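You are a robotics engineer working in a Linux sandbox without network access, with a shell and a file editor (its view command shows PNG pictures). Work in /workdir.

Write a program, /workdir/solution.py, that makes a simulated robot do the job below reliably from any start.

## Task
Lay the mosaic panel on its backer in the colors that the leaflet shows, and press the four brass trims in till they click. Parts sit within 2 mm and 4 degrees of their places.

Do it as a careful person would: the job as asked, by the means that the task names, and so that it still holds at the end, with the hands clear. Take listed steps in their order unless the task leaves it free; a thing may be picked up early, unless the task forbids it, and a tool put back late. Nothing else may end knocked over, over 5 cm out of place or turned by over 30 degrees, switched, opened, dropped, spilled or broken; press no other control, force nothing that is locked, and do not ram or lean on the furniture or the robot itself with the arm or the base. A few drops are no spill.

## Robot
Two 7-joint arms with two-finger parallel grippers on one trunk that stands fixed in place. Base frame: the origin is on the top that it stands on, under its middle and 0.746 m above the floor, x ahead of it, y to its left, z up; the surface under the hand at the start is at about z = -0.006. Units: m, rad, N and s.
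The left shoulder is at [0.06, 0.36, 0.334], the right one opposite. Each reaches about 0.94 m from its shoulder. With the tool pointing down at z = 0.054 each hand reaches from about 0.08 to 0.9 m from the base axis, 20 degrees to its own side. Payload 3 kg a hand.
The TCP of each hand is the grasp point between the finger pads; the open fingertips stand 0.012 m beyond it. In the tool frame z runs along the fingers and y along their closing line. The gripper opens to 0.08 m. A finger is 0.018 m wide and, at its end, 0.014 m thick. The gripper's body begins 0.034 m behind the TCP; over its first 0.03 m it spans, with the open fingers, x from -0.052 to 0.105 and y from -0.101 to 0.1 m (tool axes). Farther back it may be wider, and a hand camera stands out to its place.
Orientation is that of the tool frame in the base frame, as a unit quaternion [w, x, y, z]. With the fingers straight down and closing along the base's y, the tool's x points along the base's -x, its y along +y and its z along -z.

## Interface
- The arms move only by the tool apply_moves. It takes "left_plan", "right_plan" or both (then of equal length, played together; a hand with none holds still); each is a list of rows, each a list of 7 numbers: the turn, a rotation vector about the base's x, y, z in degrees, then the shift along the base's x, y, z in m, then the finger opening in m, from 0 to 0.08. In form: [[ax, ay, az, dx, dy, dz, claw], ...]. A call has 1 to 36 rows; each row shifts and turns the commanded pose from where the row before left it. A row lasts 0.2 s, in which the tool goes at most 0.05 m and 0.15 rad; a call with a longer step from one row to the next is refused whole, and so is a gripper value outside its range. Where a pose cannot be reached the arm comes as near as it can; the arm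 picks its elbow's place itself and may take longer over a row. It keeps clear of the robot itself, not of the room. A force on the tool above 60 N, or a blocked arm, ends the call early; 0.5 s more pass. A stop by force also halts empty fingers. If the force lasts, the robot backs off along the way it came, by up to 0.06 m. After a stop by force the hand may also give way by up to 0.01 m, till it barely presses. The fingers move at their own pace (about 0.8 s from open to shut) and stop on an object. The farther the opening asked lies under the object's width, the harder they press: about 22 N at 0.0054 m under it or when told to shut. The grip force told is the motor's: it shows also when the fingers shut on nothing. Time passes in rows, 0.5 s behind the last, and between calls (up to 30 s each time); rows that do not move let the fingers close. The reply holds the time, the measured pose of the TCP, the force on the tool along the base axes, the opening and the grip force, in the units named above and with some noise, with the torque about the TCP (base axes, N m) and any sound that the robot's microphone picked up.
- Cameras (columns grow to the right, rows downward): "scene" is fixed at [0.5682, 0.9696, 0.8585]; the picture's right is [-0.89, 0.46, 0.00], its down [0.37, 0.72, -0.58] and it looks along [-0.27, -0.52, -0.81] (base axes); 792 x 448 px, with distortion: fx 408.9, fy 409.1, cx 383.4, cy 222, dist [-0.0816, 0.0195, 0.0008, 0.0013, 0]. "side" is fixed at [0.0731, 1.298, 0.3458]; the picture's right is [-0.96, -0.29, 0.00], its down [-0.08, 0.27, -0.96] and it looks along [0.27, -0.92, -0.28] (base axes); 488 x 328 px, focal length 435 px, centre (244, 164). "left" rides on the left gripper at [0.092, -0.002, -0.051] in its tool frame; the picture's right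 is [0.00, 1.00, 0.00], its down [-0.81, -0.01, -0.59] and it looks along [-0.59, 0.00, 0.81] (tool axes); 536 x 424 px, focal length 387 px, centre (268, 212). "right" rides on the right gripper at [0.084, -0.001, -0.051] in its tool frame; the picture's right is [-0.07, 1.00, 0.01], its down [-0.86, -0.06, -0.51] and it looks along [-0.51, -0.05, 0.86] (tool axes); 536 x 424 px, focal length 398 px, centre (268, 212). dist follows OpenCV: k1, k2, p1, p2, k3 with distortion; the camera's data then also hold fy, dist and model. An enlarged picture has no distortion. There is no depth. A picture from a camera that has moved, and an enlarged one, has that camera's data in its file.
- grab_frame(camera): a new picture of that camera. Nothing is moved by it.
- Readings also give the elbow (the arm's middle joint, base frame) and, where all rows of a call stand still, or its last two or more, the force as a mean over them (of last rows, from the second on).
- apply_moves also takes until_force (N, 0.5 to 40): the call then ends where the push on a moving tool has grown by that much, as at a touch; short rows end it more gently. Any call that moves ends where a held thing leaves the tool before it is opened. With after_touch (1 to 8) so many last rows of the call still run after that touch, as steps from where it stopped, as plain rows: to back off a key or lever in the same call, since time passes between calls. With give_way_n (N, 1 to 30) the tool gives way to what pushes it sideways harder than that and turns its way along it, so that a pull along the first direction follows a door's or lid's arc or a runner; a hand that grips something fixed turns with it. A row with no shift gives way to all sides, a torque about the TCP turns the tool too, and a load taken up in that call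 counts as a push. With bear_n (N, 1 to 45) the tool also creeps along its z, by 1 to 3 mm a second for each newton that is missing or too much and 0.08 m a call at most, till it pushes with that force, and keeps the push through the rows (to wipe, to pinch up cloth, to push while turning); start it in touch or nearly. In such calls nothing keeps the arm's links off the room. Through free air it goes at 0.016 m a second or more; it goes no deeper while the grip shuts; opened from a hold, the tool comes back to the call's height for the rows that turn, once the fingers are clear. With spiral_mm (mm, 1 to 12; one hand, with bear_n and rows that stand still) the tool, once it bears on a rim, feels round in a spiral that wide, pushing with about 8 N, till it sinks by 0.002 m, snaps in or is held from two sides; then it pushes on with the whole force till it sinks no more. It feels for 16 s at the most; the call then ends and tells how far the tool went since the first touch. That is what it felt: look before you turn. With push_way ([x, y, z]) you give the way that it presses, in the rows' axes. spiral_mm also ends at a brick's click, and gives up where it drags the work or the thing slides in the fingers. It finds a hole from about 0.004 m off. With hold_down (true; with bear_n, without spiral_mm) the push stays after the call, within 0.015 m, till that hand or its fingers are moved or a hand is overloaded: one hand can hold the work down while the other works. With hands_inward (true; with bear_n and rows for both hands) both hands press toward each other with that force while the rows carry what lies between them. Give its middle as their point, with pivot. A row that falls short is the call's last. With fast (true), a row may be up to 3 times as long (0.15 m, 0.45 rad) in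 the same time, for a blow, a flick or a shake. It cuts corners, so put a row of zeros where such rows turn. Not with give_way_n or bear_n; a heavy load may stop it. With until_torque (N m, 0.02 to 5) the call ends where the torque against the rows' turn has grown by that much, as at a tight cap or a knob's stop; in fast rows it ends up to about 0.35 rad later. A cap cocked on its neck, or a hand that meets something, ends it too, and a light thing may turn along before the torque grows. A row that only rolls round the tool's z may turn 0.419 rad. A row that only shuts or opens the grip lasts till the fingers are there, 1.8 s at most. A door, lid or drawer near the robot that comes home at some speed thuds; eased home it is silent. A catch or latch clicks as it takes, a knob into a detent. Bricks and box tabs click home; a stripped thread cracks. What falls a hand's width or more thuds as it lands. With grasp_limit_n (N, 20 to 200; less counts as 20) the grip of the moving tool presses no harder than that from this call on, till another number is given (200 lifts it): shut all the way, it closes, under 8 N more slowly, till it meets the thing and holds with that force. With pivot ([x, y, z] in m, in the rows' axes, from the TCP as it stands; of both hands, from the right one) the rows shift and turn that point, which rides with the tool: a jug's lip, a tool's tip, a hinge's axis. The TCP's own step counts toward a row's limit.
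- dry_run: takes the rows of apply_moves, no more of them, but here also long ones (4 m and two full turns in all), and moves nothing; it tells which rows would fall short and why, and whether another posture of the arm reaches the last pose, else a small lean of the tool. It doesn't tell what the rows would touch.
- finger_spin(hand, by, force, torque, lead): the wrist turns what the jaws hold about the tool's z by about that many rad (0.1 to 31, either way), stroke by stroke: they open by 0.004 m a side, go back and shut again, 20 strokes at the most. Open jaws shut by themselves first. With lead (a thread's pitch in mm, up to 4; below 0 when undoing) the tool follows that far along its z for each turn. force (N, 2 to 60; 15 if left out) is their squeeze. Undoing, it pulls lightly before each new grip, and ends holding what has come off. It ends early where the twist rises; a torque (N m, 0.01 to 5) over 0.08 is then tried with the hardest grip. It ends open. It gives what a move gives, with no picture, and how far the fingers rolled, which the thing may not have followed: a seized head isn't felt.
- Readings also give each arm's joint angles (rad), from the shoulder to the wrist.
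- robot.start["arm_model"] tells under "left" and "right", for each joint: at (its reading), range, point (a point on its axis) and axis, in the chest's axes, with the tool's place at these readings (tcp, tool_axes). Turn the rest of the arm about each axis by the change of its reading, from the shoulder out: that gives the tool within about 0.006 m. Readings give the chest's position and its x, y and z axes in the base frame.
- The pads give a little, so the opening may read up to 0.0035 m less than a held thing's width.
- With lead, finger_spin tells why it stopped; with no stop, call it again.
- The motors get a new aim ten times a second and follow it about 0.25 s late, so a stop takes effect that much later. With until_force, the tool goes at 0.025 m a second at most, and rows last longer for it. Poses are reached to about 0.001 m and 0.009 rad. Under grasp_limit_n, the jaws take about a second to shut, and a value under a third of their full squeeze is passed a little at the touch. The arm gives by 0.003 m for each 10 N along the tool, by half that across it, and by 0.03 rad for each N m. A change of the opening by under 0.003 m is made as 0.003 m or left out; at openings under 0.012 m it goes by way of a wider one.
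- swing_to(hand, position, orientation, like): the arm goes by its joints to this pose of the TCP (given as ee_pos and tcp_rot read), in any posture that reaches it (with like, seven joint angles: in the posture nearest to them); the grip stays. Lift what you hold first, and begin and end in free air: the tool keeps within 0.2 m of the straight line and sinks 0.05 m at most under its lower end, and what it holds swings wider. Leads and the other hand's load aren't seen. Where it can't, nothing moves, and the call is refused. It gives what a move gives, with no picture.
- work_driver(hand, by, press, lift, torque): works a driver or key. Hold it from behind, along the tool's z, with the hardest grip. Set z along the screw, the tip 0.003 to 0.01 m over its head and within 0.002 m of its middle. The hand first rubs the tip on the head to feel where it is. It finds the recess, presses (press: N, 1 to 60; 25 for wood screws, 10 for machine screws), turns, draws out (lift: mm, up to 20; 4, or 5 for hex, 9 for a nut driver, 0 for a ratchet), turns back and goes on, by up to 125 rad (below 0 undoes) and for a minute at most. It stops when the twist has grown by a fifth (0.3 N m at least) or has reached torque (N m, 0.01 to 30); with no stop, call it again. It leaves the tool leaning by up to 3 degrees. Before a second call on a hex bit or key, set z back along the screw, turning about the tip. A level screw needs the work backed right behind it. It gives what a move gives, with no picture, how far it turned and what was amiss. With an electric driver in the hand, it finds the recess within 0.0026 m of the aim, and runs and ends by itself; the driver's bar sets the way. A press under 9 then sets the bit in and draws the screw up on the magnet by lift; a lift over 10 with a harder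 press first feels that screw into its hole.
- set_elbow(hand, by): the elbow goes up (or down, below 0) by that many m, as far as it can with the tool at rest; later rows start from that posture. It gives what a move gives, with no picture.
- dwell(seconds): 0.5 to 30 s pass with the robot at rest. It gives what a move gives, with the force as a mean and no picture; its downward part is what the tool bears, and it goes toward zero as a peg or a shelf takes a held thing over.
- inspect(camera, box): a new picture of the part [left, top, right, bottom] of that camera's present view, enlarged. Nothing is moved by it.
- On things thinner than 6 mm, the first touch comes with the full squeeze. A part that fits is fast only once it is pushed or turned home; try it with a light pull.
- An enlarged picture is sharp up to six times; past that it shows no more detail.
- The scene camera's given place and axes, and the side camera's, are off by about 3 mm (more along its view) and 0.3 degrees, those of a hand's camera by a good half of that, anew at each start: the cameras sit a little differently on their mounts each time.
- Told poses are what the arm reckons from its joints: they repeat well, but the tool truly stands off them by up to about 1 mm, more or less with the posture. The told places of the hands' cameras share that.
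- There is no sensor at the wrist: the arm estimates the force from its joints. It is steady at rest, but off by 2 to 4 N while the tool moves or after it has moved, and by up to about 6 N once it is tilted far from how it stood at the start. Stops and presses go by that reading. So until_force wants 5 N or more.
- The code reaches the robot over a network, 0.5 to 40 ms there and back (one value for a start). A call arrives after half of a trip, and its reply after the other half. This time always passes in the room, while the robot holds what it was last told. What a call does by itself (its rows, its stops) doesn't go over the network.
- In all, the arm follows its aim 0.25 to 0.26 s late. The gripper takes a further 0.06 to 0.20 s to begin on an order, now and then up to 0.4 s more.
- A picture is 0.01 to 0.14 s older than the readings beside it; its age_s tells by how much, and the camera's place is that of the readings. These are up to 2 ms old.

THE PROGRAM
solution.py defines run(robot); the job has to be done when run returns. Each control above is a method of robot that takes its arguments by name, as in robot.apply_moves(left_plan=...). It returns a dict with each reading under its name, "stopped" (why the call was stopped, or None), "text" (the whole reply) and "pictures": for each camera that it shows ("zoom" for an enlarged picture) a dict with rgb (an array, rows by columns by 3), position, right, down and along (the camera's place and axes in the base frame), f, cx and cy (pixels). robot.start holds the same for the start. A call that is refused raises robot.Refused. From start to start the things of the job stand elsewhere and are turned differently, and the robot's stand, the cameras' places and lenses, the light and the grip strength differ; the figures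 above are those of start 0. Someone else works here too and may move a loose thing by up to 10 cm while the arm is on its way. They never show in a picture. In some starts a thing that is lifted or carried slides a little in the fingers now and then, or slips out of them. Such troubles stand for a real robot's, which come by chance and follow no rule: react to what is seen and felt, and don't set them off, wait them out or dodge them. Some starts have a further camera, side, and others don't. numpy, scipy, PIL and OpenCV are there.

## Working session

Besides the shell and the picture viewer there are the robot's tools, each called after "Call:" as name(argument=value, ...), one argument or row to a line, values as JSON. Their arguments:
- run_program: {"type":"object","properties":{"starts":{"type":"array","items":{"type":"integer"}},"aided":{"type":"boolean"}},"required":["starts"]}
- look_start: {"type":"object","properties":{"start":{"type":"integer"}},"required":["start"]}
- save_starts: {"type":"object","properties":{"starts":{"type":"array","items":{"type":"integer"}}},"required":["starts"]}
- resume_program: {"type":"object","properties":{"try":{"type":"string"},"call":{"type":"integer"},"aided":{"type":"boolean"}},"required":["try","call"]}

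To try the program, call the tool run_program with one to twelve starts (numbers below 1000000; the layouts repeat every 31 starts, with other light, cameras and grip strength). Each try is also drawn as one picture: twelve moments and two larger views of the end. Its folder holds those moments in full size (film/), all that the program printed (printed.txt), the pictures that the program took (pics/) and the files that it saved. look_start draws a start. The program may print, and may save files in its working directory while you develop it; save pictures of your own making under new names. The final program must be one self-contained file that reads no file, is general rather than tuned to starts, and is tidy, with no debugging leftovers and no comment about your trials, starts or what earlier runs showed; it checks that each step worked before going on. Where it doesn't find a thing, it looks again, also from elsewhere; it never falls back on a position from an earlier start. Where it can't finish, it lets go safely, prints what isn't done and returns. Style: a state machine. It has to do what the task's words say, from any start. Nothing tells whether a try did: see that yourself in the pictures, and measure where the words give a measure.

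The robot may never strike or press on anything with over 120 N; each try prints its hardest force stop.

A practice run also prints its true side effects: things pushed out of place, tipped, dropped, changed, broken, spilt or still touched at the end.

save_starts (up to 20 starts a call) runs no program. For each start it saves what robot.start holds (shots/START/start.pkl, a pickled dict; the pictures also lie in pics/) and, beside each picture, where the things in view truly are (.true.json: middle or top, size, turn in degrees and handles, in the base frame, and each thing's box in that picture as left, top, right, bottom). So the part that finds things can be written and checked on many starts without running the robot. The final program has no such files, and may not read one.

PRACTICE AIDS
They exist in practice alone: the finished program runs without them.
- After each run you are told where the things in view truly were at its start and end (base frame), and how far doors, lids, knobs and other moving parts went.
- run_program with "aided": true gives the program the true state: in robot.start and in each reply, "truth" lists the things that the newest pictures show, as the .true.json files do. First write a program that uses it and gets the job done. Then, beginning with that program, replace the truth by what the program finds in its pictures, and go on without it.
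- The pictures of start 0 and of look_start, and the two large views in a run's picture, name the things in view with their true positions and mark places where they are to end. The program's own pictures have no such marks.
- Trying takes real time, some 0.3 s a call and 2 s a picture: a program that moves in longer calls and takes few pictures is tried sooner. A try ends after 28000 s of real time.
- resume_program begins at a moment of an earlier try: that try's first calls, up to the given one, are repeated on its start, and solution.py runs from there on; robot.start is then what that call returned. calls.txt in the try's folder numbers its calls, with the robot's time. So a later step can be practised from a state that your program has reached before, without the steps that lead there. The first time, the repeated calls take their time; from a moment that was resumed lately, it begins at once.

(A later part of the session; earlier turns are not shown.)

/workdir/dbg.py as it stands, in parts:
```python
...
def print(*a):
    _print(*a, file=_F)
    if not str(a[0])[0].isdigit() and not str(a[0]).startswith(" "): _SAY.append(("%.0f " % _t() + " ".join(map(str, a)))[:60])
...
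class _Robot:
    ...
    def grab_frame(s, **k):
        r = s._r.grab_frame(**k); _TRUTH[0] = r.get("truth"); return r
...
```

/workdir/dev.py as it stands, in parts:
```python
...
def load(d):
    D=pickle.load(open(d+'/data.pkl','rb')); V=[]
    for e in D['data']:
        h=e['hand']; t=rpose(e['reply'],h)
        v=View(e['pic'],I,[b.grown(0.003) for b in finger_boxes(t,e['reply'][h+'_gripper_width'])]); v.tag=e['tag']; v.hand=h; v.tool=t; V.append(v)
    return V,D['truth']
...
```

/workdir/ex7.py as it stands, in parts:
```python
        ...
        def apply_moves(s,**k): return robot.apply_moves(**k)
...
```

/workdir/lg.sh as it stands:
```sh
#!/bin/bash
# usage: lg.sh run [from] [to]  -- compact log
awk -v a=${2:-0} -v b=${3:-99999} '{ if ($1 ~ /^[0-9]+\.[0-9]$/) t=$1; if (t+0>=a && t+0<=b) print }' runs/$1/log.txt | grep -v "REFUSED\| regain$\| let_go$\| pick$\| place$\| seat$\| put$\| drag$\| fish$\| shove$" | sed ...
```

Call:
run_program(
  starts=[11,12,13,14,15,16,17,18,19,20],
  aided=true,
)

```text
start 11: the program ran to its end; ended at 1124 s after 791 calls; force stops 0; side effects: none; picture: runs/037_start11/film.png
truly, at the start (base frame, m): ribbed backer middle [0.377, -0.051, 0.002], turned -80.0 degrees; long white tile middle [0.313, 0.149, -0.001], turned 85.0 degrees; short black tile middle [0.385, -0.333, -0.001], turned 94.0 degrees; medium brown tile middle [0.198, 0.299, -0.001], turned -83.0 degrees; medium green tile middle [0.363, 0.159, -0.001], turned -95.0 degrees; long brown tile middle [0.195, 0.148, -0.001], turned -70.0 degrees; short white tile middle [0.483, -0.299, -0.001], turned 140.0 degrees; short brown tile middle [0.357, -0.266, -0.001], turned 104.0 degrees; medium white tile middle [0.429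, -0.266, -0.001], turned 93.0 degrees; long black tile middle [0.288, 0.291, -0.001], turned 77.0 degrees; long green tile middle [0.436, 0.18, -0.001], turned -89.0 degrees; medium black tile middle [0.349, 0.336, -0.001], turned -91.0 degrees; short brown tile middle [0.099, 0.165, -0.001], turned -78.0 degrees; medium brown tile middle [0.25, 0.145, -0.001], turned 99.0 degrees; short green tile middle [0.108, -0.219, -0.001], turned -55.0 degrees; long white tile middle [0.401, 0.308, -0.001], turned 105.0 degrees
truly, at the end (base frame, m): ribbed backer middle [0.374, -0.047, 0.002], turned -79.0 degrees; long white tile middle [0.415, 0.027, 0.011], turned 101.0 degrees; short black tile middle [0.43, -0.049, 0.011], turned 101.0 degrees; medium brown tile middle [0.306, 0.019, 0.011], turned -79.0 degrees; medium green tile middle [0.385, 0.034, 0.011], turned -79.0 degrees; long brown tile middle [0.404, -0.054, 0.011], turned -79.0 degrees; short white tile middle [0.418, -0.13, 0.011], turned 102.0 degrees; short brown tile middle [0.357, 0.041, 0.011], turned 101.0 degrees; medium white tile middle [0.37, -0.022, 0.011], turned 101.0 degrees; long black tile middle [0.387, -0.111, 0.011], turned 101.0 degrees; long green tile middle [0.335, 0.011, 0.011], turned -79.0 degrees; medium black tile middle [0.352, -0.077, 0.011], turned -79.0 degrees; short brown tile middle [0.365, -0.141, 0.011], turned -79.0 degrees; medium brown tile middle [0.443, -0.112, 0.011], turned 102.0 degrees; short green tile middle [0.319, -0.045, 0.011], turned -79.0 degrees; long white tile middle [0.333, -0.122, 0.011], turned 101.0 degrees
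4 912 pick: the brass long trim is not where it was; 1011 pick: the long trim is not held as it should be; 1124 The mosaic is laid and all four trims have clicked.

start 12: the program ran to its end; ended at 1549 s after 1117 calls; force stops 1, the hardest at 60 N; side effects: none; picture: runs/037_start12/film.png
truly, at the start (base frame, m): ribbed backer middle [0.395, 0.396, 0.006], turned -92.0 degrees; long white tile middle [0.488, 0.605, 0.003], turned -93.0 degrees; short black tile middle [0.487, 0.749, 0.003], turned -109.0 degrees; medium brown tile middle [0.112, 0.673, 0.003], turned -104.0 degrees; medium green tile middle [0.367, 0.759, 0.003], turned 91.0 degrees; long brown tile middle [0.313, 0.651, 0.003], turned -96.0 degrees; short white tile middle [0.385, 0.198, 0.003], turned -117.0 degrees; short brown tile middle [0.256, 0.196, 0.003], turned -100.0 degrees; medium white tile middle [0.335, 0.203, 0.003], turned 89.0 degrees; long black tile middle [0.416, 0.72, 0.003], turned 99.0 degrees; long green tile middle [0.404, 0.039, 0.003], turned -33.0 degrees; medium black tile middle [0.447, 0.165, 0.003], turned 109.0 degrees; short brown tile middle [0.193, 0.179, 0.003], turned -79.0 degrees; medium brown tile middle [0.27, 0.121, 0.003], turned -165.0 degrees; short green tile middle [0.181, 0.704, 0.003], turned -135.0 degrees; long white tile middle [0.434, 0.602, 0.003], turned 95.0 degrees
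truly, at the end (base frame, m): ribbed backer middle [0.385, 0.397, 0.006], turned -93.0 degrees; long white tile middle [0.326, 0.335, 0.015], turned 87.0 degrees; short black tile middle [0.439, 0.381, 0.015], turned -93.0 degrees; medium brown tile middle [0.334, 0.479, 0.015], turned -93.0 degrees; medium green tile middle [0.416, 0.474, 0.015], turned 87.0 degrees; long brown tile middle [0.412, 0.383, 0.015], turned -93.0 degrees; short white tile middle [0.407, 0.304, 0.015], turned -93.0 degrees; short brown tile middle [0.352, 0.308, 0.015], turned -93.0 degrees; medium white tile middle [0.387, 0.423, 0.015], turned 87.0 degrees; long black tile middle [0.381, 0.331, 0.015], turned 87.0 degrees; long green tile middle [0.361, 0.465, 0.015], turned 87.0 degrees; medium black tile middle [0.355, 0.373, 0.015], turned 87.0 degrees; short brown tile middle [0.39, 0.489, 0.015], turned -93.0 degrees; medium brown tile middle [0.436, 0.316, 0.015], turned -93.0 degrees; short green tile middle [0.33, 0.414, 0.015], turned -93.0 degrees; long white tile middle [0.444, 0.46, 0.015], turned 87.0 degrees
8 1177 place: stopped (left hand): the held thing left the too; 1335 pick: the brass long trim is not where it was; 1549 The mosaic is laid and all four trims have clicked.

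start 13: the program ran to its end; ended at 1315 s after 863 calls; force stops 1, the hardest at 60 N; side effects: none; picture: runs/037_start13/film.png
truly, at the start (base frame, m): ribbed backer middle [0.35, 0.116, 0.002], turned -90.0 degrees; long white tile middle [0.375, 0.365, -0.001], turned -98.0 degrees; short black tile middle [0.118, -0.046, -0.001], turned 123.0 degrees; medium brown tile middle [0.242, 0.478, -0.001], turned -87.0 degrees; medium green tile middle [0.337, 0.49, -0.001], turned -68.0 degrees; long brown tile middle [0.234, -0.134, -0.001], turned 6.0 degrees; short white tile middle [0.35, -0.065, -0.001], turned -84.0 degrees; short brown tile middle [0.31, -0.064, -0.001], turned 95.0 degrees; medium white tile middle [0.449, 0.348, -0.001], turned -86.0 degrees; long black tile middle [0.26, 0.356, -0.001], turned -94.0 degrees; long green tile middle [0.325, 0.325, -0.001], turned 92.0 degrees; medium black tile middle [0.417, 0.439, -0.001], turned -75.0 degrees; short brown tile middle [0.402, -0.079, -0.001], turned -66.0 degrees; medium brown tile middle [0.447, 0.509, -0.001], turned -70.0 degrees; short green tile middle [0.198, -0.062, -0.001], turned -78.0 degrees; long white tile middle [0.142, 0.489, -0.001], turned 117.0 degrees
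truly, at the end (base frame, m): ribbed backer middle [0.34, 0.117, 0.002], turned -90.0 degrees; long white tile middle [0.395, 0.181, 0.011], turned -90.0 degrees; short black tile middle [0.394, 0.105, 0.011], turned -90.0 degrees; medium brown tile middle [0.394, 0.039, 0.011], turned -91.0 degrees; medium green tile middle [0.367, 0.195, 0.011], turned -90.0 degrees; long brown tile middle [0.368, 0.104, 0.011], turned 90.0 degrees; short white tile middle [0.367, 0.027, 0.011], turned -90.0 degrees; short brown tile middle [0.341, 0.208, 0.011], turned 90.0 degrees; medium white tile middle [0.341, 0.143, 0.011], turned -90.0 degrees; long black tile middle [0.339, 0.053, 0.011], turned -90.0 degrees; long green tile middle [0.314, 0.182, 0.011], turned 90.0 degrees; medium black tile middle [0.312, 0.092, 0.011], turned -90.0 degrees; short brown tile middle [0.312, 0.028, 0.011], turned -90.0 degrees; medium brown tile middle [0.286, 0.195, 0.011], turned -91.0 degrees; short green tile middle [0.286, 0.131, 0.011], turned -90.0 degrees; long white tile middle [0.286, 0.053, 0.011], turned -90.0 degrees
3 195 drag: the brass long trim is not where it was; 1029 pick: the brass long trim is not where it was; 1314 The mosaic is laid and all four trims have clicked.

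start 14: the program ran to its end; ended at 1404 s after 978 calls; force stops 1, the hardest at 60 N; side effects: none; picture: runs/037_start14/film.png
truly, at the start (base frame, m): ribbed backer middle [0.4, 0.397, -0.001], turned -94.0 degrees; long white tile middle [0.243, 0.574, -0.004], turned 86.0 degrees; short black tile middle [0.285, 0.199, -0.004], turned 85.0 degrees; medium brown tile middle [0.509, 0.749, -0.004], turned -103.0 degrees; medium green tile middle [0.196, 0.175, -0.004], turned 74.0 degrees; long brown tile middle [0.125, 0.507, -0.004], turned -75.0 degrees; short white tile middle [0.147, 0.731, -0.004], turned -115.0 degrees; short brown tile middle [0.329, 0.793, -0.004], turned 100.0 degrees; medium white tile middle [0.377, 0.174, -0.004], turned -102.0 degrees; long black tile middle [0.385, 0.762, -0.004], turned -79.0 degrees; long green tile middle [0.363, 0.623, -0.004], turned 102.0 degrees; medium black tile middle [0.33, 0.2, -0.004], turned -94.0 degrees; short brown tile middle [0.441, 0.187, -0.004], turned -96.0 degrees; medium brown tile middle [0.425, 0.641, -0.004], turned 82.0 degrees; short green tile middle [0.451, 0.765, -0.004], turned 55.0 degrees; long white tile middle [0.478, 0.625, -0.004], turned 89.0 degrees
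truly, at the end (base frame, m): ribbed backer middle [0.384, 0.409, -0.001], turned -91.0 degrees; long white tile middle [0.441, 0.477, 0.008], turned 89.0 degrees; short black tile middle [0.441, 0.395, 0.008], turned 89.0 degrees; medium brown tile middle [0.327, 0.492, 0.008], turned -91.0 degrees; medium green tile middle [0.413, 0.49, 0.008], turned -91.0 degrees; long brown tile middle [0.412, 0.395, 0.008], turned -91.0 degrees; short white tile middle [0.411, 0.313, 0.008], turned 89.0 degrees; short brown tile middle [0.385, 0.504, 0.008], turned 90.0 degrees; medium white tile middle [0.384, 0.436, 0.008], turned -91.0 degrees; long black tile middle [0.382, 0.34, 0.008], turned -91.0 degrees; long green tile middle [0.356, 0.478, 0.008], turned 90.0 degrees; medium black tile middle [0.354, 0.383, 0.008], turned -90.0 degrees; short brown tile middle [0.354, 0.314, 0.008], turned -90.0 degrees; medium brown tile middle [0.44, 0.327, 0.008], turned 89.0 degrees; short green tile middle [0.326, 0.423, 0.008], turned -91.0 degrees; long white tile middle [0.325, 0.341, 0.008], turned -90.0 degrees
8 1144 drag: the brass long trim is not where it was; 1255 pick: something lies under the fingers; 1404 The mosaic is laid and all four trims have clicked.

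start 15: the program ran to its end; ended at 1072 s after 754 calls; force stops 0; side effects: none; picture: runs/037_start15/film.png
truly, at the start (base frame, m): ribbed backer middle [0.376, -0.034, 0.004], turned -91.0 degrees; long white tile middle [0.307, 0.28, 0.001], turned -90.0 degrees; short black tile middle [0.115, 0.078, 0.001], turned -55.0 degrees; medium brown tile middle [0.207, 0.125, 0.001], turned 99.0 degrees; medium green tile middle [0.456, -0.241, 0.001], turned 98.0 degrees; long brown tile middle [0.348, 0.341, 0.001], turned -92.0 degrees; short white tile middle [0.138, 0.255, 0.001], turned 67.0 degrees; short brown tile middle [0.354, -0.253, 0.001], turned -68.0 degrees; medium white tile middle [0.393, -0.225, 0.001], turned 127.0 degrees; long black tile middle [0.432, 0.187, 0.001], turned -91.0 degrees; long green tile middle [0.314, 0.166, 0.001], turned 106.0 degrees; medium black tile middle [0.389, 0.292, 0.001], turned -118.0 degrees; short brown tile middle [0.253, 0.273, 0.001], turned 123.0 degrees; medium brown tile middle [0.368, 0.157, 0.001], turned -88.0 degrees; short green tile middle [0.144, -0.203, 0.001], turned -81.0 degrees; long white tile middle [0.302, -0.239, 0.001], turned -77.0 degrees
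truly, at the end (base frame, m): ribbed backer middle [0.367, -0.048, 0.004], turned -94.0 degrees; long white tile middle [0.424, 0.012, 0.012], turned -94.0 degrees; short black tile middle [0.419, -0.063, 0.012], turned -94.0 degrees; medium brown tile middle [0.32, 0.031, 0.012], turned 86.0 degrees; medium green tile middle [0.398, 0.025, 0.012], turned 86.0 degrees; long brown tile middle [0.393, -0.062, 0.012], turned -94.0 degrees; short white tile middle [0.387, -0.136, 0.012], turned 85.0 degrees; short brown tile middle [0.334, -0.132, 0.012], turned -94.0 degrees; medium white tile middle [0.369, -0.023, 0.012], turned 86.0 degrees; long black tile middle [0.362, -0.11, 0.012], turned -94.0 degrees; long green tile middle [0.345, 0.017, 0.012], turned 86.0 degrees; medium black tile middle [0.34, -0.07, 0.012], turned -94.0 degrees; short brown tile middle [0.374, 0.04, 0.012], turned 86.0 degrees; medium brown tile middle [0.414, -0.126, 0.012], turned -94.0 degrees; short green tile middle [0.316, -0.032, 0.012], turned -94.0 degrees; long white tile middle [0.31, -0.107, 0.012], turned -94.0 degrees
2 175 pick: the long tile is not held as it should be; 1072 The mosaic is laid and all four trims have clicked.

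start 16: the program ran to its end; ended at 1409 s after 903 calls; force stops 0; side effects: none; picture: runs/037_start16/film.png
truly, at the start (base frame, m): ribbed backer middle [0.379, -0.037, 0.002], turned -84.0 degrees; long white tile middle [0.413, 0.179, -0.001], turned 94.0 degrees; short black tile middle [0.24, 0.34, -0.001], turned 113.0 degrees; medium brown tile middle [0.272, -0.273, -0.001], turned 88.0 degrees; medium green tile middle [0.421, 0.31, -0.001], turned -102.0 degrees; long brown tile middle [0.047, 0.183, -0.001], turned 104.0 degrees; short white tile middle [0.394, -0.247, -0.001], turned -106.0 degrees; short brown tile middle [0.336, -0.257, -0.001], turned -70.0 degrees; medium white tile middle [0.13, 0.054, -0.001], turned 43.0 degrees; long black tile middle [0.351, 0.303, -0.001], turned -85.0 degrees; long green tile middle [0.261, 0.163, -0.001], turned -81.0 degrees; medium black tile middle [0.36, 0.167, -0.001], turned 97.0 degrees; short brown tile middle [0.206, -0.252, -0.001], turned -102.0 degrees; medium brown tile middle [0.19, 0.241, -0.001], turned -90.0 degrees; short green tile middle [0.461, -0.23, -0.001], turned -76.0 degrees; long white tile middle [0.412, -0.31, -0.001], turned 10.0 degrees
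truly, at the end (base frame, m): ribbed backer middle [0.369, -0.036, 0.002], turned -84.0 degrees; long white tile middle [0.323, -0.107, 0.011], turned 96.0 degrees; short black tile middle [0.424, -0.043, 0.011], turned 96.0 degrees; medium brown tile middle [0.432, -0.108, 0.011], turned 96.0 degrees; medium green tile middle [0.388, 0.043, 0.011], turned -84.0 degrees; long brown tile middle [0.398, -0.047, 0.011], turned -84.0 degrees; short white tile middle [0.405, -0.123, 0.011], turned -84.0 degrees; short brown tile middle [0.36, 0.053, 0.011], turned -84.0 degrees; medium white tile middle [0.367, -0.011, 0.011], turned -84.0 degrees; long black tile middle [0.376, -0.101, 0.011], turned -84.0 degrees; long green tile middle [0.336, 0.025, 0.011], turned -84.0 degrees; medium black tile middle [0.344, -0.064, 0.011], turned 96.0 degrees; short brown tile middle [0.352, -0.129, 0.011], turned -85.0 degrees; medium brown tile middle [0.307, 0.035, 0.011], turned -84.0 degrees; short green tile middle [0.314, -0.029, 0.011], turned -84.0 degrees; long white tile middle [0.417, 0.034, 0.011], turned 96.0 degrees
4 448 pick: no camera can be brought there; 521 pick: no camera can be brought there; 1409 The mosaic is laid and all four trims have clicked.

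start 17: the program ran to its end; ended at 1257 s after 904 calls; force stops 5, the hardest at 95 N; side effects: none; picture: runs/037_start17/film.png
truly, at the start (base frame, m): ribbed backer middle [0.373, -0.022, 0.001], turned -97.0 degrees; long white tile middle [0.409, 0.18, -0.002], turned -97.0 degrees; short black tile middle [0.436, -0.214, -0.002], turned 90.0 degrees; medium brown tile middle [0.49, 0.351, -0.002], turned -103.0 degrees; medium green tile middle [0.278, 0.209, -0.002], turned 93.0 degrees; long brown tile middle [0.275, 0.312, -0.002], turned -82.0 degrees; short white tile middle [0.318, -0.22, -0.002], turned -84.0 degrees; short brown tile middle [0.262, -0.199, -0.002], turned -89.0 degrees; medium white tile middle [0.336, 0.389, -0.002], turned 61.0 degrees; long black tile middle [0.465, 0.179, -0.002], turned -91.0 degrees; long green tile middle [0.195, 0.22, -0.002], turned -66.0 degrees; medium black tile middle [0.44, 0.299, -0.002], turned -98.0 degrees; short brown tile middle [0.361, -0.208, -0.002], turned -90.0 degrees; medium brown tile middle [0.395, 0.344, -0.002], turned -102.0 degrees; short green tile middle [0.121, -0.227, -0.002], turned 56.0 degrees; long white tile middle [0.353, 0.195, -0.002], turned -98.0 degrees
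truly, at the end (base frame, m): ribbed backer middle [0.36, -0.027, 0.001], turned -97.0 degrees; long white tile middle [0.423, 0.031, 0.01], turned -97.0 degrees; short black tile middle [0.414, -0.046, 0.01], turned 83.0 degrees; medium brown tile middle [0.316, 0.057, 0.01], turned -97.0 degrees; medium green tile middle [0.397, 0.047, 0.01], turned 83.0 degrees; long brown tile middle [0.386, -0.043, 0.01], turned -97.0 degrees; short white tile middle [0.376, -0.121, 0.01], turned -97.0 degrees; short brown tile middle [0.322, -0.113, 0.01], turned -97.0 degrees; medium white tile middle [0.364, -0.002, 0.01], turned -97.0 degrees; long black tile middle [0.352, -0.092, 0.01], turned -97.0 degrees; long green tile middle [0.341, 0.041, 0.01], turned -97.0 degrees; medium black tile middle [0.329, -0.049, 0.01], turned -97.0 degrees; short brown tile middle [0.372, 0.063, 0.01], turned -97.0 degrees; medium brown tile middle [0.405, -0.111, 0.01], turned -97.0 degrees; short green tile middle [0.307, -0.008, 0.01], turned 83.0 degrees; long white tile middle [0.297, -0.086, 0.01], turned -97.0 degrees
9 1204 drag: the hand was stopped by force; 1226 drag: the backer is not where it was; 1257 The mosaic is laid and all four trims have clicked.

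start 18: the program ran to its end; ended at 2907 s after 1768 calls; force stops 1, the hardest at 60 N; side effects: none; picture: runs/037_start18/film.png
truly, at the start (base frame, m): ribbed backer middle [0.385, -0.044, 0.0], turned -96.0 degrees; long white tile middle [0.324, 0.329, -0.003], turned -90.0 degrees; short black tile middle [0.183, 0.185, -0.003], turned -75.0 degrees; medium brown tile middle [0.255, -0.232, -0.003], turned 97.0 degrees; medium green tile middle [0.497, 0.302, -0.003], turned -100.0 degrees; long brown tile middle [0.468, 0.173, -0.003], turned -99.0 degrees; short white tile middle [0.424, -0.311, -0.003], turned -66.0 degrees; short brown tile middle [0.299, -0.231, -0.003], turned -87.0 degrees; medium white tile middle [0.365, 0.367, -0.003], turned 90.0 degrees; long black tile middle [0.407, 0.206, -0.003], turned 52.0 degrees; long green tile middle [0.254, 0.172, -0.003], turned -106.0 degrees; medium black tile middle [0.42, 0.333, -0.003], turned -86.0 degrees; short brown tile middle [0.088, -0.169, -0.003], turned -121.0 degrees; medium brown tile middle [0.189, 0.318, -0.003], turned 97.0 degrees; short green tile middle [0.368, -0.24, -0.003], turned -81.0 degrees; long white tile middle [0.314, 0.197, -0.003], turned -96.0 degrees
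truly, at the end (base frame, m): ribbed backer middle [0.385, -0.038, 0.0], turned -97.0 degrees; long white tile middle [0.32, -0.099, 0.01], turned -97.0 degrees; short black tile middle [0.441, -0.058, 0.01], turned -97.0 degrees; medium brown tile middle [0.432, -0.126, 0.01], turned 83.0 degrees; medium green tile middle [0.424, 0.04, 0.01], turned -97.0 degrees; long brown tile middle [0.413, -0.054, 0.01], turned -97.0 degrees; short white tile middle [0.402, -0.135, 0.01], turned -97.0 degrees; short brown tile middle [0.396, 0.057, 0.01], turned -97.0 degrees; medium white tile middle [0.389, -0.012, 0.01], turned 83.0 degrees; long black tile middle [0.377, -0.106, 0.01], turned 83.0 degrees; long green tile middle [0.365, 0.034, 0.01], turned -97.0 degrees; medium black tile middle [0.354, -0.061, 0.01], turned -97.0 degrees; short brown tile middle [0.345, -0.128, 0.01], turned 83.0 degrees; medium brown tile middle [0.338, 0.05, 0.01], turned 83.0 degrees; short green tile middle [0.33, -0.018, 0.01], turned -97.0 degrees; long white tile middle [0.45, 0.024, 0.01], turned -97.0 degrees
14 2408 pick: the long trim is not held as it should be; 2534 place: stopped (right hand): the held thing left the to; 2907 Not done: black short tile of step 2

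start 19: the program ran to its end; ended at 1162 s after 807 calls; force stops 1, the hardest at 60 N; side effects: none; picture: runs/037_start19/film.png
truly, at the start (base frame, m): ribbed backer middle [0.393, -0.099, 0.003], turned -96.0 degrees; long white tile middle [0.37, -0.454, 0.0], turned 12.0 degrees; short black tile middle [0.365, -0.302, 0.0], turned 98.0 degrees; medium brown tile middle [0.298, 0.232, 0.0], turned -72.0 degrees; medium green tile middle [0.465, 0.261, 0.0], turned -118.0 degrees; long brown tile middle [0.179, 0.125, 0.0], turned -103.0 degrees; short white tile middle [0.426, -0.308, 0.0], turned 96.0 degrees; short brown tile middle [0.256, -0.286, 0.0], turned -90.0 degrees; medium white tile middle [0.218, 0.275, 0.0], turned -84.0 degrees; long black tile middle [0.467, 0.14, 0.0], turned -84.0 degrees; long green tile middle [0.33, 0.126, 0.0], turned -93.0 degrees; medium black tile middle [0.4, 0.246, 0.0], turned -90.0 degrees; short brown tile middle [0.207, -0.307, 0.0], turned -100.0 degrees; medium brown tile middle [0.298, -0.322, 0.0], turned -102.0 degrees; short green tile middle [0.347, 0.305, 0.0], turned -95.0 degrees; long white tile middle [0.402, 0.118, 0.0], turned 74.0 degrees
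truly, at the end (base frame, m): ribbed backer middle [0.385, -0.102, 0.003], turned -96.0 degrees; long white tile middle [0.323, -0.162, 0.012], turned 83.0 degrees; short black tile middle [0.439, -0.121, 0.012], turned 84.0 degrees; medium brown tile middle [0.339, -0.017, 0.012], turned -96.0 degrees; medium green tile middle [0.421, -0.026, 0.012], turned -96.0 degrees; long brown tile middle [0.412, -0.118, 0.012], turned -97.0 degrees; short white tile middle [0.403, -0.196, 0.012], turned 84.0 degrees; short brown tile middle [0.395, -0.01, 0.012], turned -97.0 degrees; medium white tile middle [0.389, -0.076, 0.012], turned -96.0 degrees; long black tile middle [0.378, -0.168, 0.012], turned -96.0 degrees; long green tile middle [0.365, -0.032, 0.012], turned -97.0 degrees; medium black tile middle [0.355, -0.125, 0.012], turned -96.0 degrees; short brown tile middle [0.348, -0.191, 0.012], turned -97.0 degrees; medium brown tile middle [0.432, -0.186, 0.012], turned -97.0 degrees; short green tile middle [0.332, -0.082, 0.012], turned -96.0 degrees; long white tile middle [0.448, -0.042, 0.012], turned 84.0 degrees
3 272 pick: the long tile is not held as it should be; 622 place: stopped (left hand): the held thing left the tool; 1162 The mosaic is laid and all four trims have clicked.

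start 20: the program ran to its end; ended at 1035 s after 727 calls; force stops 1, the hardest at 60 N; side effects: none; picture: runs/037_start20/film.png
truly, at the start (base frame, m): ribbed backer middle [0.381, -0.061, 0.005], turned -85.0 degrees; long white tile middle [0.411, 0.316, 0.002], turned -55.0 degrees; short black tile middle [0.249, -0.288, 0.002], turned -87.0 degrees; medium brown tile middle [0.387, -0.262, 0.002], turned -112.0 degrees; medium green tile middle [0.25, 0.258, 0.002], turned -100.0 degrees; long brown tile middle [0.392, -0.34, 0.002], turned 17.0 degrees; short white tile middle [0.364, 0.176, 0.002], turned -63.0 degrees; short brown tile middle [0.328, -0.261, 0.002], turned -91.0 degrees; medium white tile middle [0.127, 0.245, 0.002], turned -102.0 degrees; long black tile middle [0.194, 0.12, 0.002], turned -103.0 degrees; long green tile middle [0.317, 0.16, 0.002], turned 103.0 degrees; medium black tile middle [0.303, 0.285, 0.002], turned 91.0 degrees; short brown tile middle [0.177, -0.264, 0.002], turned -81.0 degrees; medium brown tile middle [0.257, 0.144, 0.002], turned -111.0 degrees; short green tile middle [0.463, -0.266, 0.002], turned -45.0 degrees; long white tile middle [0.342, 0.319, 0.002], turned -87.0 degrees
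truly, at the end (base frame, m): ribbed backer middle [0.35, -0.063, 0.005], turned -85.0 degrees; long white tile middle [0.399, 0.006, 0.014], turned -85.0 degrees; short black tile middle [0.406, -0.071, 0.014], turned -85.0 degrees; medium brown tile middle [0.411, -0.137, 0.014], turned -85.0 degrees; medium green tile middle [0.371, 0.016, 0.014], turned -85.0 degrees; long brown tile middle [0.378, -0.073, 0.014], turned 95.0 degrees; short white tile middle [0.385, -0.151, 0.014], turned -85.0 degrees; short brown tile middle [0.343, 0.026, 0.014], turned -85.0 degrees; medium white tile middle [0.347, -0.039, 0.014], turned -85.0 degrees; long black tile middle [0.356, -0.128, 0.014], turned -85.0 degrees; long green tile middle [0.318, 0.0, 0.014], turned 95.0 degrees; medium black tile middle [0.325, -0.091, 0.014], turned 95.0 degrees; short brown tile middle [0.331, -0.156, 0.014], turned -85.0 degrees; medium brown tile middle [0.289, 0.01, 0.014], turned -85.0 degrees; short green tile middle [0.295, -0.055, 0.014], turned 95.0 degrees; long white tile middle [0.302, -0.133, 0.014], turned -85.0 degrees
1 1035 The mosaic is laid and all four trims have clicked.
```

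```bash
cd /workdir && for s in 11 12 13 14 15 16 17 18 19 20; do echo "== $s"; awk '{ if ($1 ~ /^[0-9]+\.[0-9]$/) {t=$1; st=$2}; if ($0 ~ /^[a-z_]+:/) print t, substr($0,1,75); else if ($0 ~ /passed|force on the tool p/) print t, st, "FORCE" }' runs/037_start$s/log.txt; done
```

```text
== 11
259.3 place: stopped (right hand): the held thing left the tool; the commanded po
895.1 pick: the brass long trim is not where it was
997.1 pick: the long trim is not held as it should be
== 12
142.4 pick FORCE
363.4 pick: the long tile is not held as it should be
454.7 place: stopped (left hand): the held thing left the tool; the commanded pos
622.4 place: stopped (left hand): the held thing left the tool; the commanded pos
732.8 place: stopped (left hand): the held thing left the tool; the commanded pos
811.9 pick: the medium tile is not held as it should be
1175.2 place: stopped (left hand): the held thing left the tool; the commanded pos
1328.7 pick: the brass long trim is not where it was
== 13
152.0 drag: the brass long trim is not where it was
520.4 pick FORCE
1005.4 pick: the brass long trim is not where it was
== 14
238.0 place: the short tile is not held as it should be
314.9 pick: the short tile is not held as it should be
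363.1 place: stopped (left hand): the held thing left the tool; the commanded pos
438.1 pick: there is no free way for the arm
1062.3 pick: the brass long trim is not where it was
1131.7 drag: the brass long trim is not where it was
1236.9 pick: something lies under the fingers
1304.6 pick FORCE
== 15
164.0 pick: the long tile is not held as it should be
== 16
226.3 pick: something lies under the fingers
446.4 pick: no camera can be brought there
490.1 pick: no camera can be brought there
== 17
928.5 drag: the backer is not where it was
981.5 drag: the backer is not where it was
1134.3 drag FORCE
1134.3 drag: the hand was stopped by force
1149.7 drag FORCE
1149.7 drag: the hand was stopped by force
1164.8 drag FORCE
1164.8 drag: the hand was stopped by force
1180.5 drag FORCE
1180.5 drag: the hand was stopped by force
1195.6 drag FORCE
1195.6 drag: the hand was stopped by force
1210.6 drag: the backer is not where it was
== 18
546.4 pick FORCE
747.8 place: stopped (right hand): the held thing left the tool; the commanded po
1012.0 place: stopped (right hand): the held thing left the tool; the commanded po
1079.5 hand_over: the hand has no room there
1255.7 latch: the brass short trim of step 7 has not clicked
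1327.5 hand_over: the hand has no room there
1530.3 latch: the brass short trim of step 7 has not clicked
1605.3 hand_over: the hand has no room there
1915.1 latch: the brass short trim of step 7 has not clicked
1933.0 fish: the short trim was not caught
2103.7 latch: the brass short trim of step 7 has not clicked
2178.5 hand_over: the hand has no room there
2383.4 pick: the long trim is not held as it should be
2530.6 place: stopped (right hand): the held thing left the tool; the commanded po
== 19
247.3 pick: the long tile is not held as it should be
619.9 place: stopped (left hand): the held thing left the tool; the commanded pos
721.6 pick FORCE
== 20
328.6 pick FORCE
```

```bash
cd /workdir && ./lg.sh 037_start17 1080 1260 | cut -c1-120
```

```text
 touch 1.9 over table, 8.6 over lowest
1091.2 CHOOSE left pick brass long trim of step 8 long trim [0.21 0.028] [ 0.202 -0.065] lean 0 cost 0.8 cpu 0.1
 #96 box 0.97 d [1.8 0.3 0. ] [0. 0. 0.1]
 touch 0.0 over table, 6.0 over lowest
 lifted along 0.000 width 11.3 F [ 1.3 -1.2 -1.2] T [0.01 0.11 0. ]
 width -0.9
 #97 box 0.73 d [-0. 0.1 0.1] [-0. -0. 0.]
 #97 backer 0.79 d [-0. 1. 0.6] 0.11 deg
 touch 25.0 over table, 8.1 over lowest
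1128.8 latch
 heard snap | stopped stopped in row 6 (left hand): the force on the tool changed by as much
 touch 29.1 over table, 4.2 over lowest
 press 14 0.3 [-0.5, -1.5, 4.4]
1134.3 CHOOSE left drag None None [ 0.336 -0.026] [0.057 0.003] lean 0 cost 0.1 cpu 0.4
 #98 backer 0.87 d [ 0. -0.6 0. ] -0.10 deg
 touch 22.3 over table, 14.1 over lowest
 heard None | stopped stopped in row 9 (left hand): the force on the tool passed its limit a
drag: the hand was stopped by force
 #99 backer 0.90 d [ 1.6 -0.4 0. ] 0.06 deg
1149.7 CHOOSE left drag None None [ 0.338 -0.027] [0.057 0.003] lean 0 cost 0.2 cpu 0.4
 #100 backer 0.89 d [-0.2 0.2 0. ] 0.00 deg
 touch 22.1 over table, 13.9 over lowest
 heard None | stopped stopped in row 6 (left hand): the force on the tool passed its limit a
drag: the hand was stopped by force
 #101 backer 0.88 d [0.2 0.1 0. ] -0.01 deg
1164.8 CHOOSE left drag None None [ 0.338 -0.027] [0.057 0.003] lean 0 cost 0.2 cpu 0.4
 #102 backer 0.89 d [-0. -0. 0.] 0.00 deg
 touch 22.3 over table, 14.1 over lowest
 heard None | stopped stopped in row 9 (left hand): the force on the tool passed its limit a
drag: the hand was stopped by force
 #103 backer 0.89 d [ 1.7 -0.2 0. ] 0.03 deg
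1180.5 CHOOSE left drag None None [ 0.339 -0.027] [0.057 0.003] lean 0 cost 0.2 cpu 0.4
 #104 backer 0.90 d [ 0.2 -0.1 0. ] 0.02 deg
 touch 22.2 over table, 14.0 over lowest
 heard None | stopped stopped in row 6 (left hand): the force on the tool passed its limit a
drag: the hand was stopped by force
 #105 backer 0.91 d [-0. -0. 0.] -0.02 deg
1195.6 CHOOSE left drag None None [ 0.34 -0.027] [0.057 0.003] lean 0 cost 0.2 cpu 0.3
 #106 backer 0.91 d [-0. -0. 0.] 0.01 deg
 touch 22.2 over table, 14.0 over lowest
 heard None | stopped stopped in row 6 (left hand): the force on the tool passed its limit a
drag: the hand was stopped by force
 #107 backer 0.89 d [-0.1 -0.1 0. ] 0.02 deg
1210.6 CHOOSE left drag None None [ 0.34 -0.027] [0.057 0.003] lean 0 cost 0.2 cpu 0.4
 #108 backer 0.89 d [-0. -0. 0.] -0.00 deg
 touch 22.2 over table, 14.0 over lowest
 #109 backer 0.16 d [ 1.2 -1.6 -0. ] -1.34 deg
 #109 backer 0.19 d [ 1. -8. 0.] 0.19 deg
drag: the backer is not where it was
 #110 backer 0.17 d [-0.2 -1.7 -0. ] -1.16 deg
 #110 backer 0.26 d [ 3.1 -8.2 0. ] 0.24 deg
1230.7 find
1237.6 inspect
 #113 backer 0.89 d [ 0. -0. 0.] 0.00 deg
1249.5 finish
The mosaic is laid and all four trims have clicked.
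```

```bash
cd /workdir && awk '$2>1134 && $2<1147' runs/037_start17/calls.txt;  awk '$2>1195 && $2<1228' runs/037_start17/calls.txt | tr '\n' ';'; python - <<'E'
import pickle,numpy as np
for e in pickle.load(open('/workdir/runs/037_start17/sw.pkl','rb')):
    if 1134<e['t']<1150 or 925<e['t']<945 or 980<e['t']<1000: print(e['t'],e['hand'],np.round(e['position'],3),np.round(e['q0'],2),np.round(e.get('q1',0),2))
E
./lg.sh 037_start17 925 1010 | cut -c1-120
```

```text
791 1134.3 s apply_moves
792 1136.4 s swing_to
793 1137.2 s apply_moves
794 1137.2 s grab_frame
795 1139.1 s swing_to
796 1141.1 s apply_moves
797 1143.4 s apply_moves
798 1144.3 s apply_moves
799 1145.2 s apply_moves
800 1146.2 s apply_moves
801 1146.9 s apply_moves
845 1195.6 s apply_moves;846 1195.6 s grab_frame;847 1197.1 s swing_to;848 1197.8 s apply_moves;849 1197.9 s grab_frame;850 1198.9 s apply_moves;851 1200.7 s swing_to;852 1202.7 s apply_moves;853 1204.3 s apply_moves;854 1205.3 s apply_moves;855 1206.2 s apply_moves;856 1207.1 s apply_moves;857 1207.9 s apply_moves;858 1209.9 s swing_to;859 1210.6 s apply_moves;860 1210.6 s grab_frame;861 1212.2 s swing_to;862 1212.9 s apply_moves;863 1213.0 s grab_frame;864 1214.0 s apply_moves;865 1215.8 s swing_to;866 1217.9 s apply_moves;867 1220.8 s apply_moves;868 1221.8 s apply_moves;869 1223.1 s apply_moves;870 1224.9 s swing_to;871 1225.6 s apply_moves;872 1225.6 s grab_frame;873 1226.5 s apply_moves;874 1227.3 s apply_moves;928.5 right [0.296 0.016 0.283] [ 1.    0.19  0.    2.7   0.    0.25 -0.45] [ 1.2  -0.16 -0.04  2.38 -0.45  1.13 -0.96]
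931.8 right [ 0.354 -0.026  0.037] [ 1.2  -0.16 -0.04  2.38 -0.45  1.13 -0.96] [ 0.88  0.36 -0.02  2.55  0.04  0.22 -0.63]
940.2 right [0.271 0.016 0.283] [ 0.92  0.23 -0.03  2.62  0.02  0.29 -0.57] [ 1.24 -0.19 -0.03  2.41 -0.44  1.15 -0.92]
981.5 left [ 0.329 -0.016  0.277] [ 0.45 -1.29 -0.12  2.89 -0.52  1.72 -1.18] [ 1.08 -0.26 -0.05  2.57 -0.63  0.7  -1.64]
987.3 left [ 0.35  -0.026  0.037] [ 1.08 -0.26 -0.05  2.57 -0.63  0.7  -1.64] [ 0.92  0.42  0.    2.42  0.    0.29 -2.35]
995.5 left [ 0.316 -0.004  0.277] [ 0.94  0.31  0.02  2.49 -0.02  0.34 -2.29] [ 0.92 -0.38  0.04  2.78 -0.18  0.32 -2.82]
1134.3 left [ 0.315 -0.035  0.277] [ 0.85  0.4  -0.01  2.28  0.01  0.45 -0.86] [ 1.25 -0.08 -0.12  2.3  -0.47  1.12 -0.97]
1137.2 left [ 0.336 -0.027  0.037] [ 1.25 -0.08 -0.12  2.3  -0.47  1.12 -0.97] [ 0.96  0.41 -0.01  2.45  0.01  0.28 -0.75]
1146.9 left [ 0.315 -0.035  0.277] [ 0.9   0.33  0.    2.42  0.    0.39 -0.79] [ 1.28 -0.08 -0.14  2.3  -0.47  1.12 -0.97]
1149.7 left [ 0.317 -0.036  0.277] [ 1.28 -0.07 -0.14  2.3  -0.47  1.12 -0.97] [ 1.28 -0.07 -0.14  2.3  -0.47  1.12 -0.97]
 928.5 CHOOSE right drag None None [ 0.355 -0.026] [-0.025 0. ] lean 0 cost 0.1 cpu 0.5
 #71 backer 0.73 d [-0.5 -0.2 -0. ] -0.14 deg
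 touch 22.3 over table, 14.1 over lowest
 #72 backer 0.24 d [ 0. 3. -0.] -0.18 deg
 #72 backer 0.24 d [ 0.1 3. -0. ] -0.18 deg
drag: the backer is not where it was
 #73 backer 0.24 d [ 0.1 3. -0. ] -0.14 deg
 #73 backer 0.24 d [ 0.2 3. -0. ] -0.11 deg
 948.4 find
 954.8 survey
 parts 1 of 1, cpu 3.7
 981.5 CHOOSE left drag None None [ 0.35 -0.025] [-0.025 0. ] lean 0 cost 0.4 cpu 0.4
 #82 backer 0.82 d [ 0.2 -0.6 0. ] 0.08 deg
 touch 22.2 over table, 14.0 over lowest
 #83 backer 0.52 d [1.6 2.1 0. ] -0.05 deg
 #83 backer 0.52 d [1.6 2.1 0. ] -0.05 deg
drag: the backer is not where it was
 #84 backer 0.53 d [1.6 2.1 0. ] -0.05 deg
 #84 backer 0.53 d [1.6 2.1 0. ] -0.05 deg
1003.1 find
```

```bash
cd /workdir && cat > solution.py <<'E'
import numpy as np
def run(robot):
    h = "left"
    f=open("log.txt","w")
    def show(r,tag=""):
        s=str(r["stopped"])
        print(tag,r["time_s"], r[h+"_ee_pos"], r[h+"_ft_force"], r[h+"_gripper_width"], r.get("heard"), s[:300] if "limit" in s else s[:18],file=f); return r
    r=show(robot.start); p0=np.array(r[h+"_ee_pos"])
    mv=lambda rows,**k: robot.apply_moves(**{h+"_plan":[[0,0,0,*map(float,x),W] for x in rows]},**k)
    W=0
    robot.grab_frame(camera=h)
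    for force,step,W in ((14,0.0063,0),(14,0.003,0),(14,0.0063,0.03),(22,0.0063,0.03),(22,0.003,0.03)):
        if force!=14 or step!=0.0063 or W:
            r=mv([[0,0,0.02]]); r=mv([p0+[0,0,0.012]-np.array(r[h+"_ee_pos"])]); r=show(mv([[0,0,-0.002]]*10,until_force=6),"touch")
        r=show(mv([[0,0,0]]*3+[[step,0,0]]*int(0.032/step),bear_n=force),f"{force} {step} {W}")
        t=robot.grab_frame(camera=h).get("truth"); print([x["centre"] for x in t if "backer" in x["name"]],file=f)
E
```

```text
(no output)
```

Call:
resume_program(
  try="037_start17",
  call=796,
  aided=true,
)

```text
start 17: the program ran to its end; ended at 1169 s after 23 calls; force stops 2, the hardest at 119 N; side effects: mosaic short0 is still touched; mosaic long1 is still touched; mosaic medium2 is still touched; picture: runs/038_start17/film.png
truly, at the start (base frame, m): ribbed backer middle [0.373, -0.022, 0.001], turned -97.0 degrees; long white tile middle [0.409, 0.18, -0.002], turned -97.0 degrees; short black tile middle [0.436, -0.214, -0.002], turned 90.0 degrees; medium brown tile middle [0.49, 0.351, -0.002], turned -103.0 degrees; medium green tile middle [0.278, 0.209, -0.002], turned 93.0 degrees; long brown tile middle [0.275, 0.312, -0.002], turned -82.0 degrees; short white tile middle [0.318, -0.22, -0.002], turned -84.0 degrees; short brown tile middle [0.262, -0.199, -0.002], turned -89.0 degrees; medium white tile middle [0.336, 0.389, -0.002], turned 61.0 degrees; long black tile middle [0.465, 0.179, -0.002], turned -91.0 degrees; long green tile middle [0.195, 0.22, -0.002], turned -66.0 degrees; medium black tile middle [0.44, 0.299, -0.002], turned -98.0 degrees; short brown tile middle [0.361, -0.208, -0.002], turned -90.0 degrees; medium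 brown tile middle [0.395, 0.344, -0.002], turned -102.0 degrees; short green tile middle [0.121, -0.227, -0.002], turned 56.0 degrees; long white tile middle [0.353, 0.195, -0.002], turned -98.0 degrees
truly, at the end (base frame, m): ribbed backer middle [0.33, -0.029, 0.001], turned -97.0 degrees; long white tile middle [0.393, 0.03, 0.01], turned -97.0 degrees; short black tile middle [0.384, -0.048, 0.01], turned 83.0 degrees; medium brown tile middle [0.285, 0.054, 0.01], turned -97.0 degrees; medium green tile middle [0.367, 0.045, 0.01], turned 83.0 degrees; long brown tile middle [0.357, -0.045, 0.012], turned -97.0 degrees; short white tile middle [0.346, -0.123, 0.01], turned -97.0 degrees; short brown tile middle [0.292, -0.116, 0.01], turned -97.0 degrees; medium white tile middle [0.334, -0.005, 0.01], turned -97.0 degrees; long black tile middle [0.322, -0.094, 0.01], turned -97.0 degrees; long green tile middle [0.311, 0.039, 0.01], turned -97.0 degrees; medium black tile middle [0.299, -0.051, 0.01], turned -97.0 degrees; short brown tile middle [0.341, 0.061, 0.01], turned -97.0 degrees; medium brown tile middle [0.375, -0.113, 0.01], turned -97.0 degrees; short green tile middle [0.277, -0.01, 0.01], turned 83.0 degrees; long white tile middle [0.268, -0.087, 0.01], turned -97.0 degrees
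```

```bash
cd /workdir && cat runs/038_start17/log.txt; ls runs/038_start17/pics | head -30
```

```text
 1140.8 [0.3362, -0.0272, 0.0274] [1.1, 0.9, 0.9] 0.0 None stopped in row 7 (
14 0.0063 0 1143.0 [0.3631, -0.0281, 0.0271] [-14.1, 1.2, 15.6] 0.0 None None
[[0.316, -0.029, 0.001]]
touch 1146.8 [0.3358, -0.0276, 0.0274] [1.5, -2.3, -1.3] 0.0 None stopped in row 8 (
14 0.003 0 1149.3 [0.3489, -0.0297, 0.0279] [-0.7, -1.7, -0.1] 0.0 None stopped in row 10 (left hand): the force on the tool passed its limit at 119 N (the readings are from after the stop); the commanded pose is now the measured one
[[0.316, -0.029, 0.001]]
touch 1153.4 [0.3363, -0.0272, 0.0274] [1.2, -0.8, -0.5] 0.03 None stopped in row 8 (
14 0.0063 0.03 1155.3 [0.3476, -0.0292, 0.0272] [0.6, 0.8, 0.5] 0.03 None stopped in row 7 (left hand): the force on the tool passed its limit at 60 N (the readings are from after the stop); the commanded pose is now the measured one
[[0.317, -0.029, 0.001]]
touch 1159.0 [0.3356, -0.0267, 0.0273] [1.5, -0.9, 0.2] 0.03 None stopped in row 8 (
22 0.0063 0.03 1161.2 [0.3637, -0.0305, 0.0274] [-12.1, -5.5, 18.8] 0.0319 None None
[[0.317, -0.029, 0.001]]
touch 1165.6 [0.3379, -0.0273, 0.0272] [0.3, -1.2, -0.9] 0.03 None stopped in row 8 (
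22 0.003 0.03 1168.8 [0.3641, -0.0302, 0.0271] [-13.6, -0.3, 21.9] 0.0317 None None
[[0.33, -0.029, 0.001]]
856_left.json
856_left.png
858_left.json
858_left.png
863_left.json
863_left.png
868_left.json
868_left.png
874_left.json
874_left.png
879_left.json
879_left.png
```

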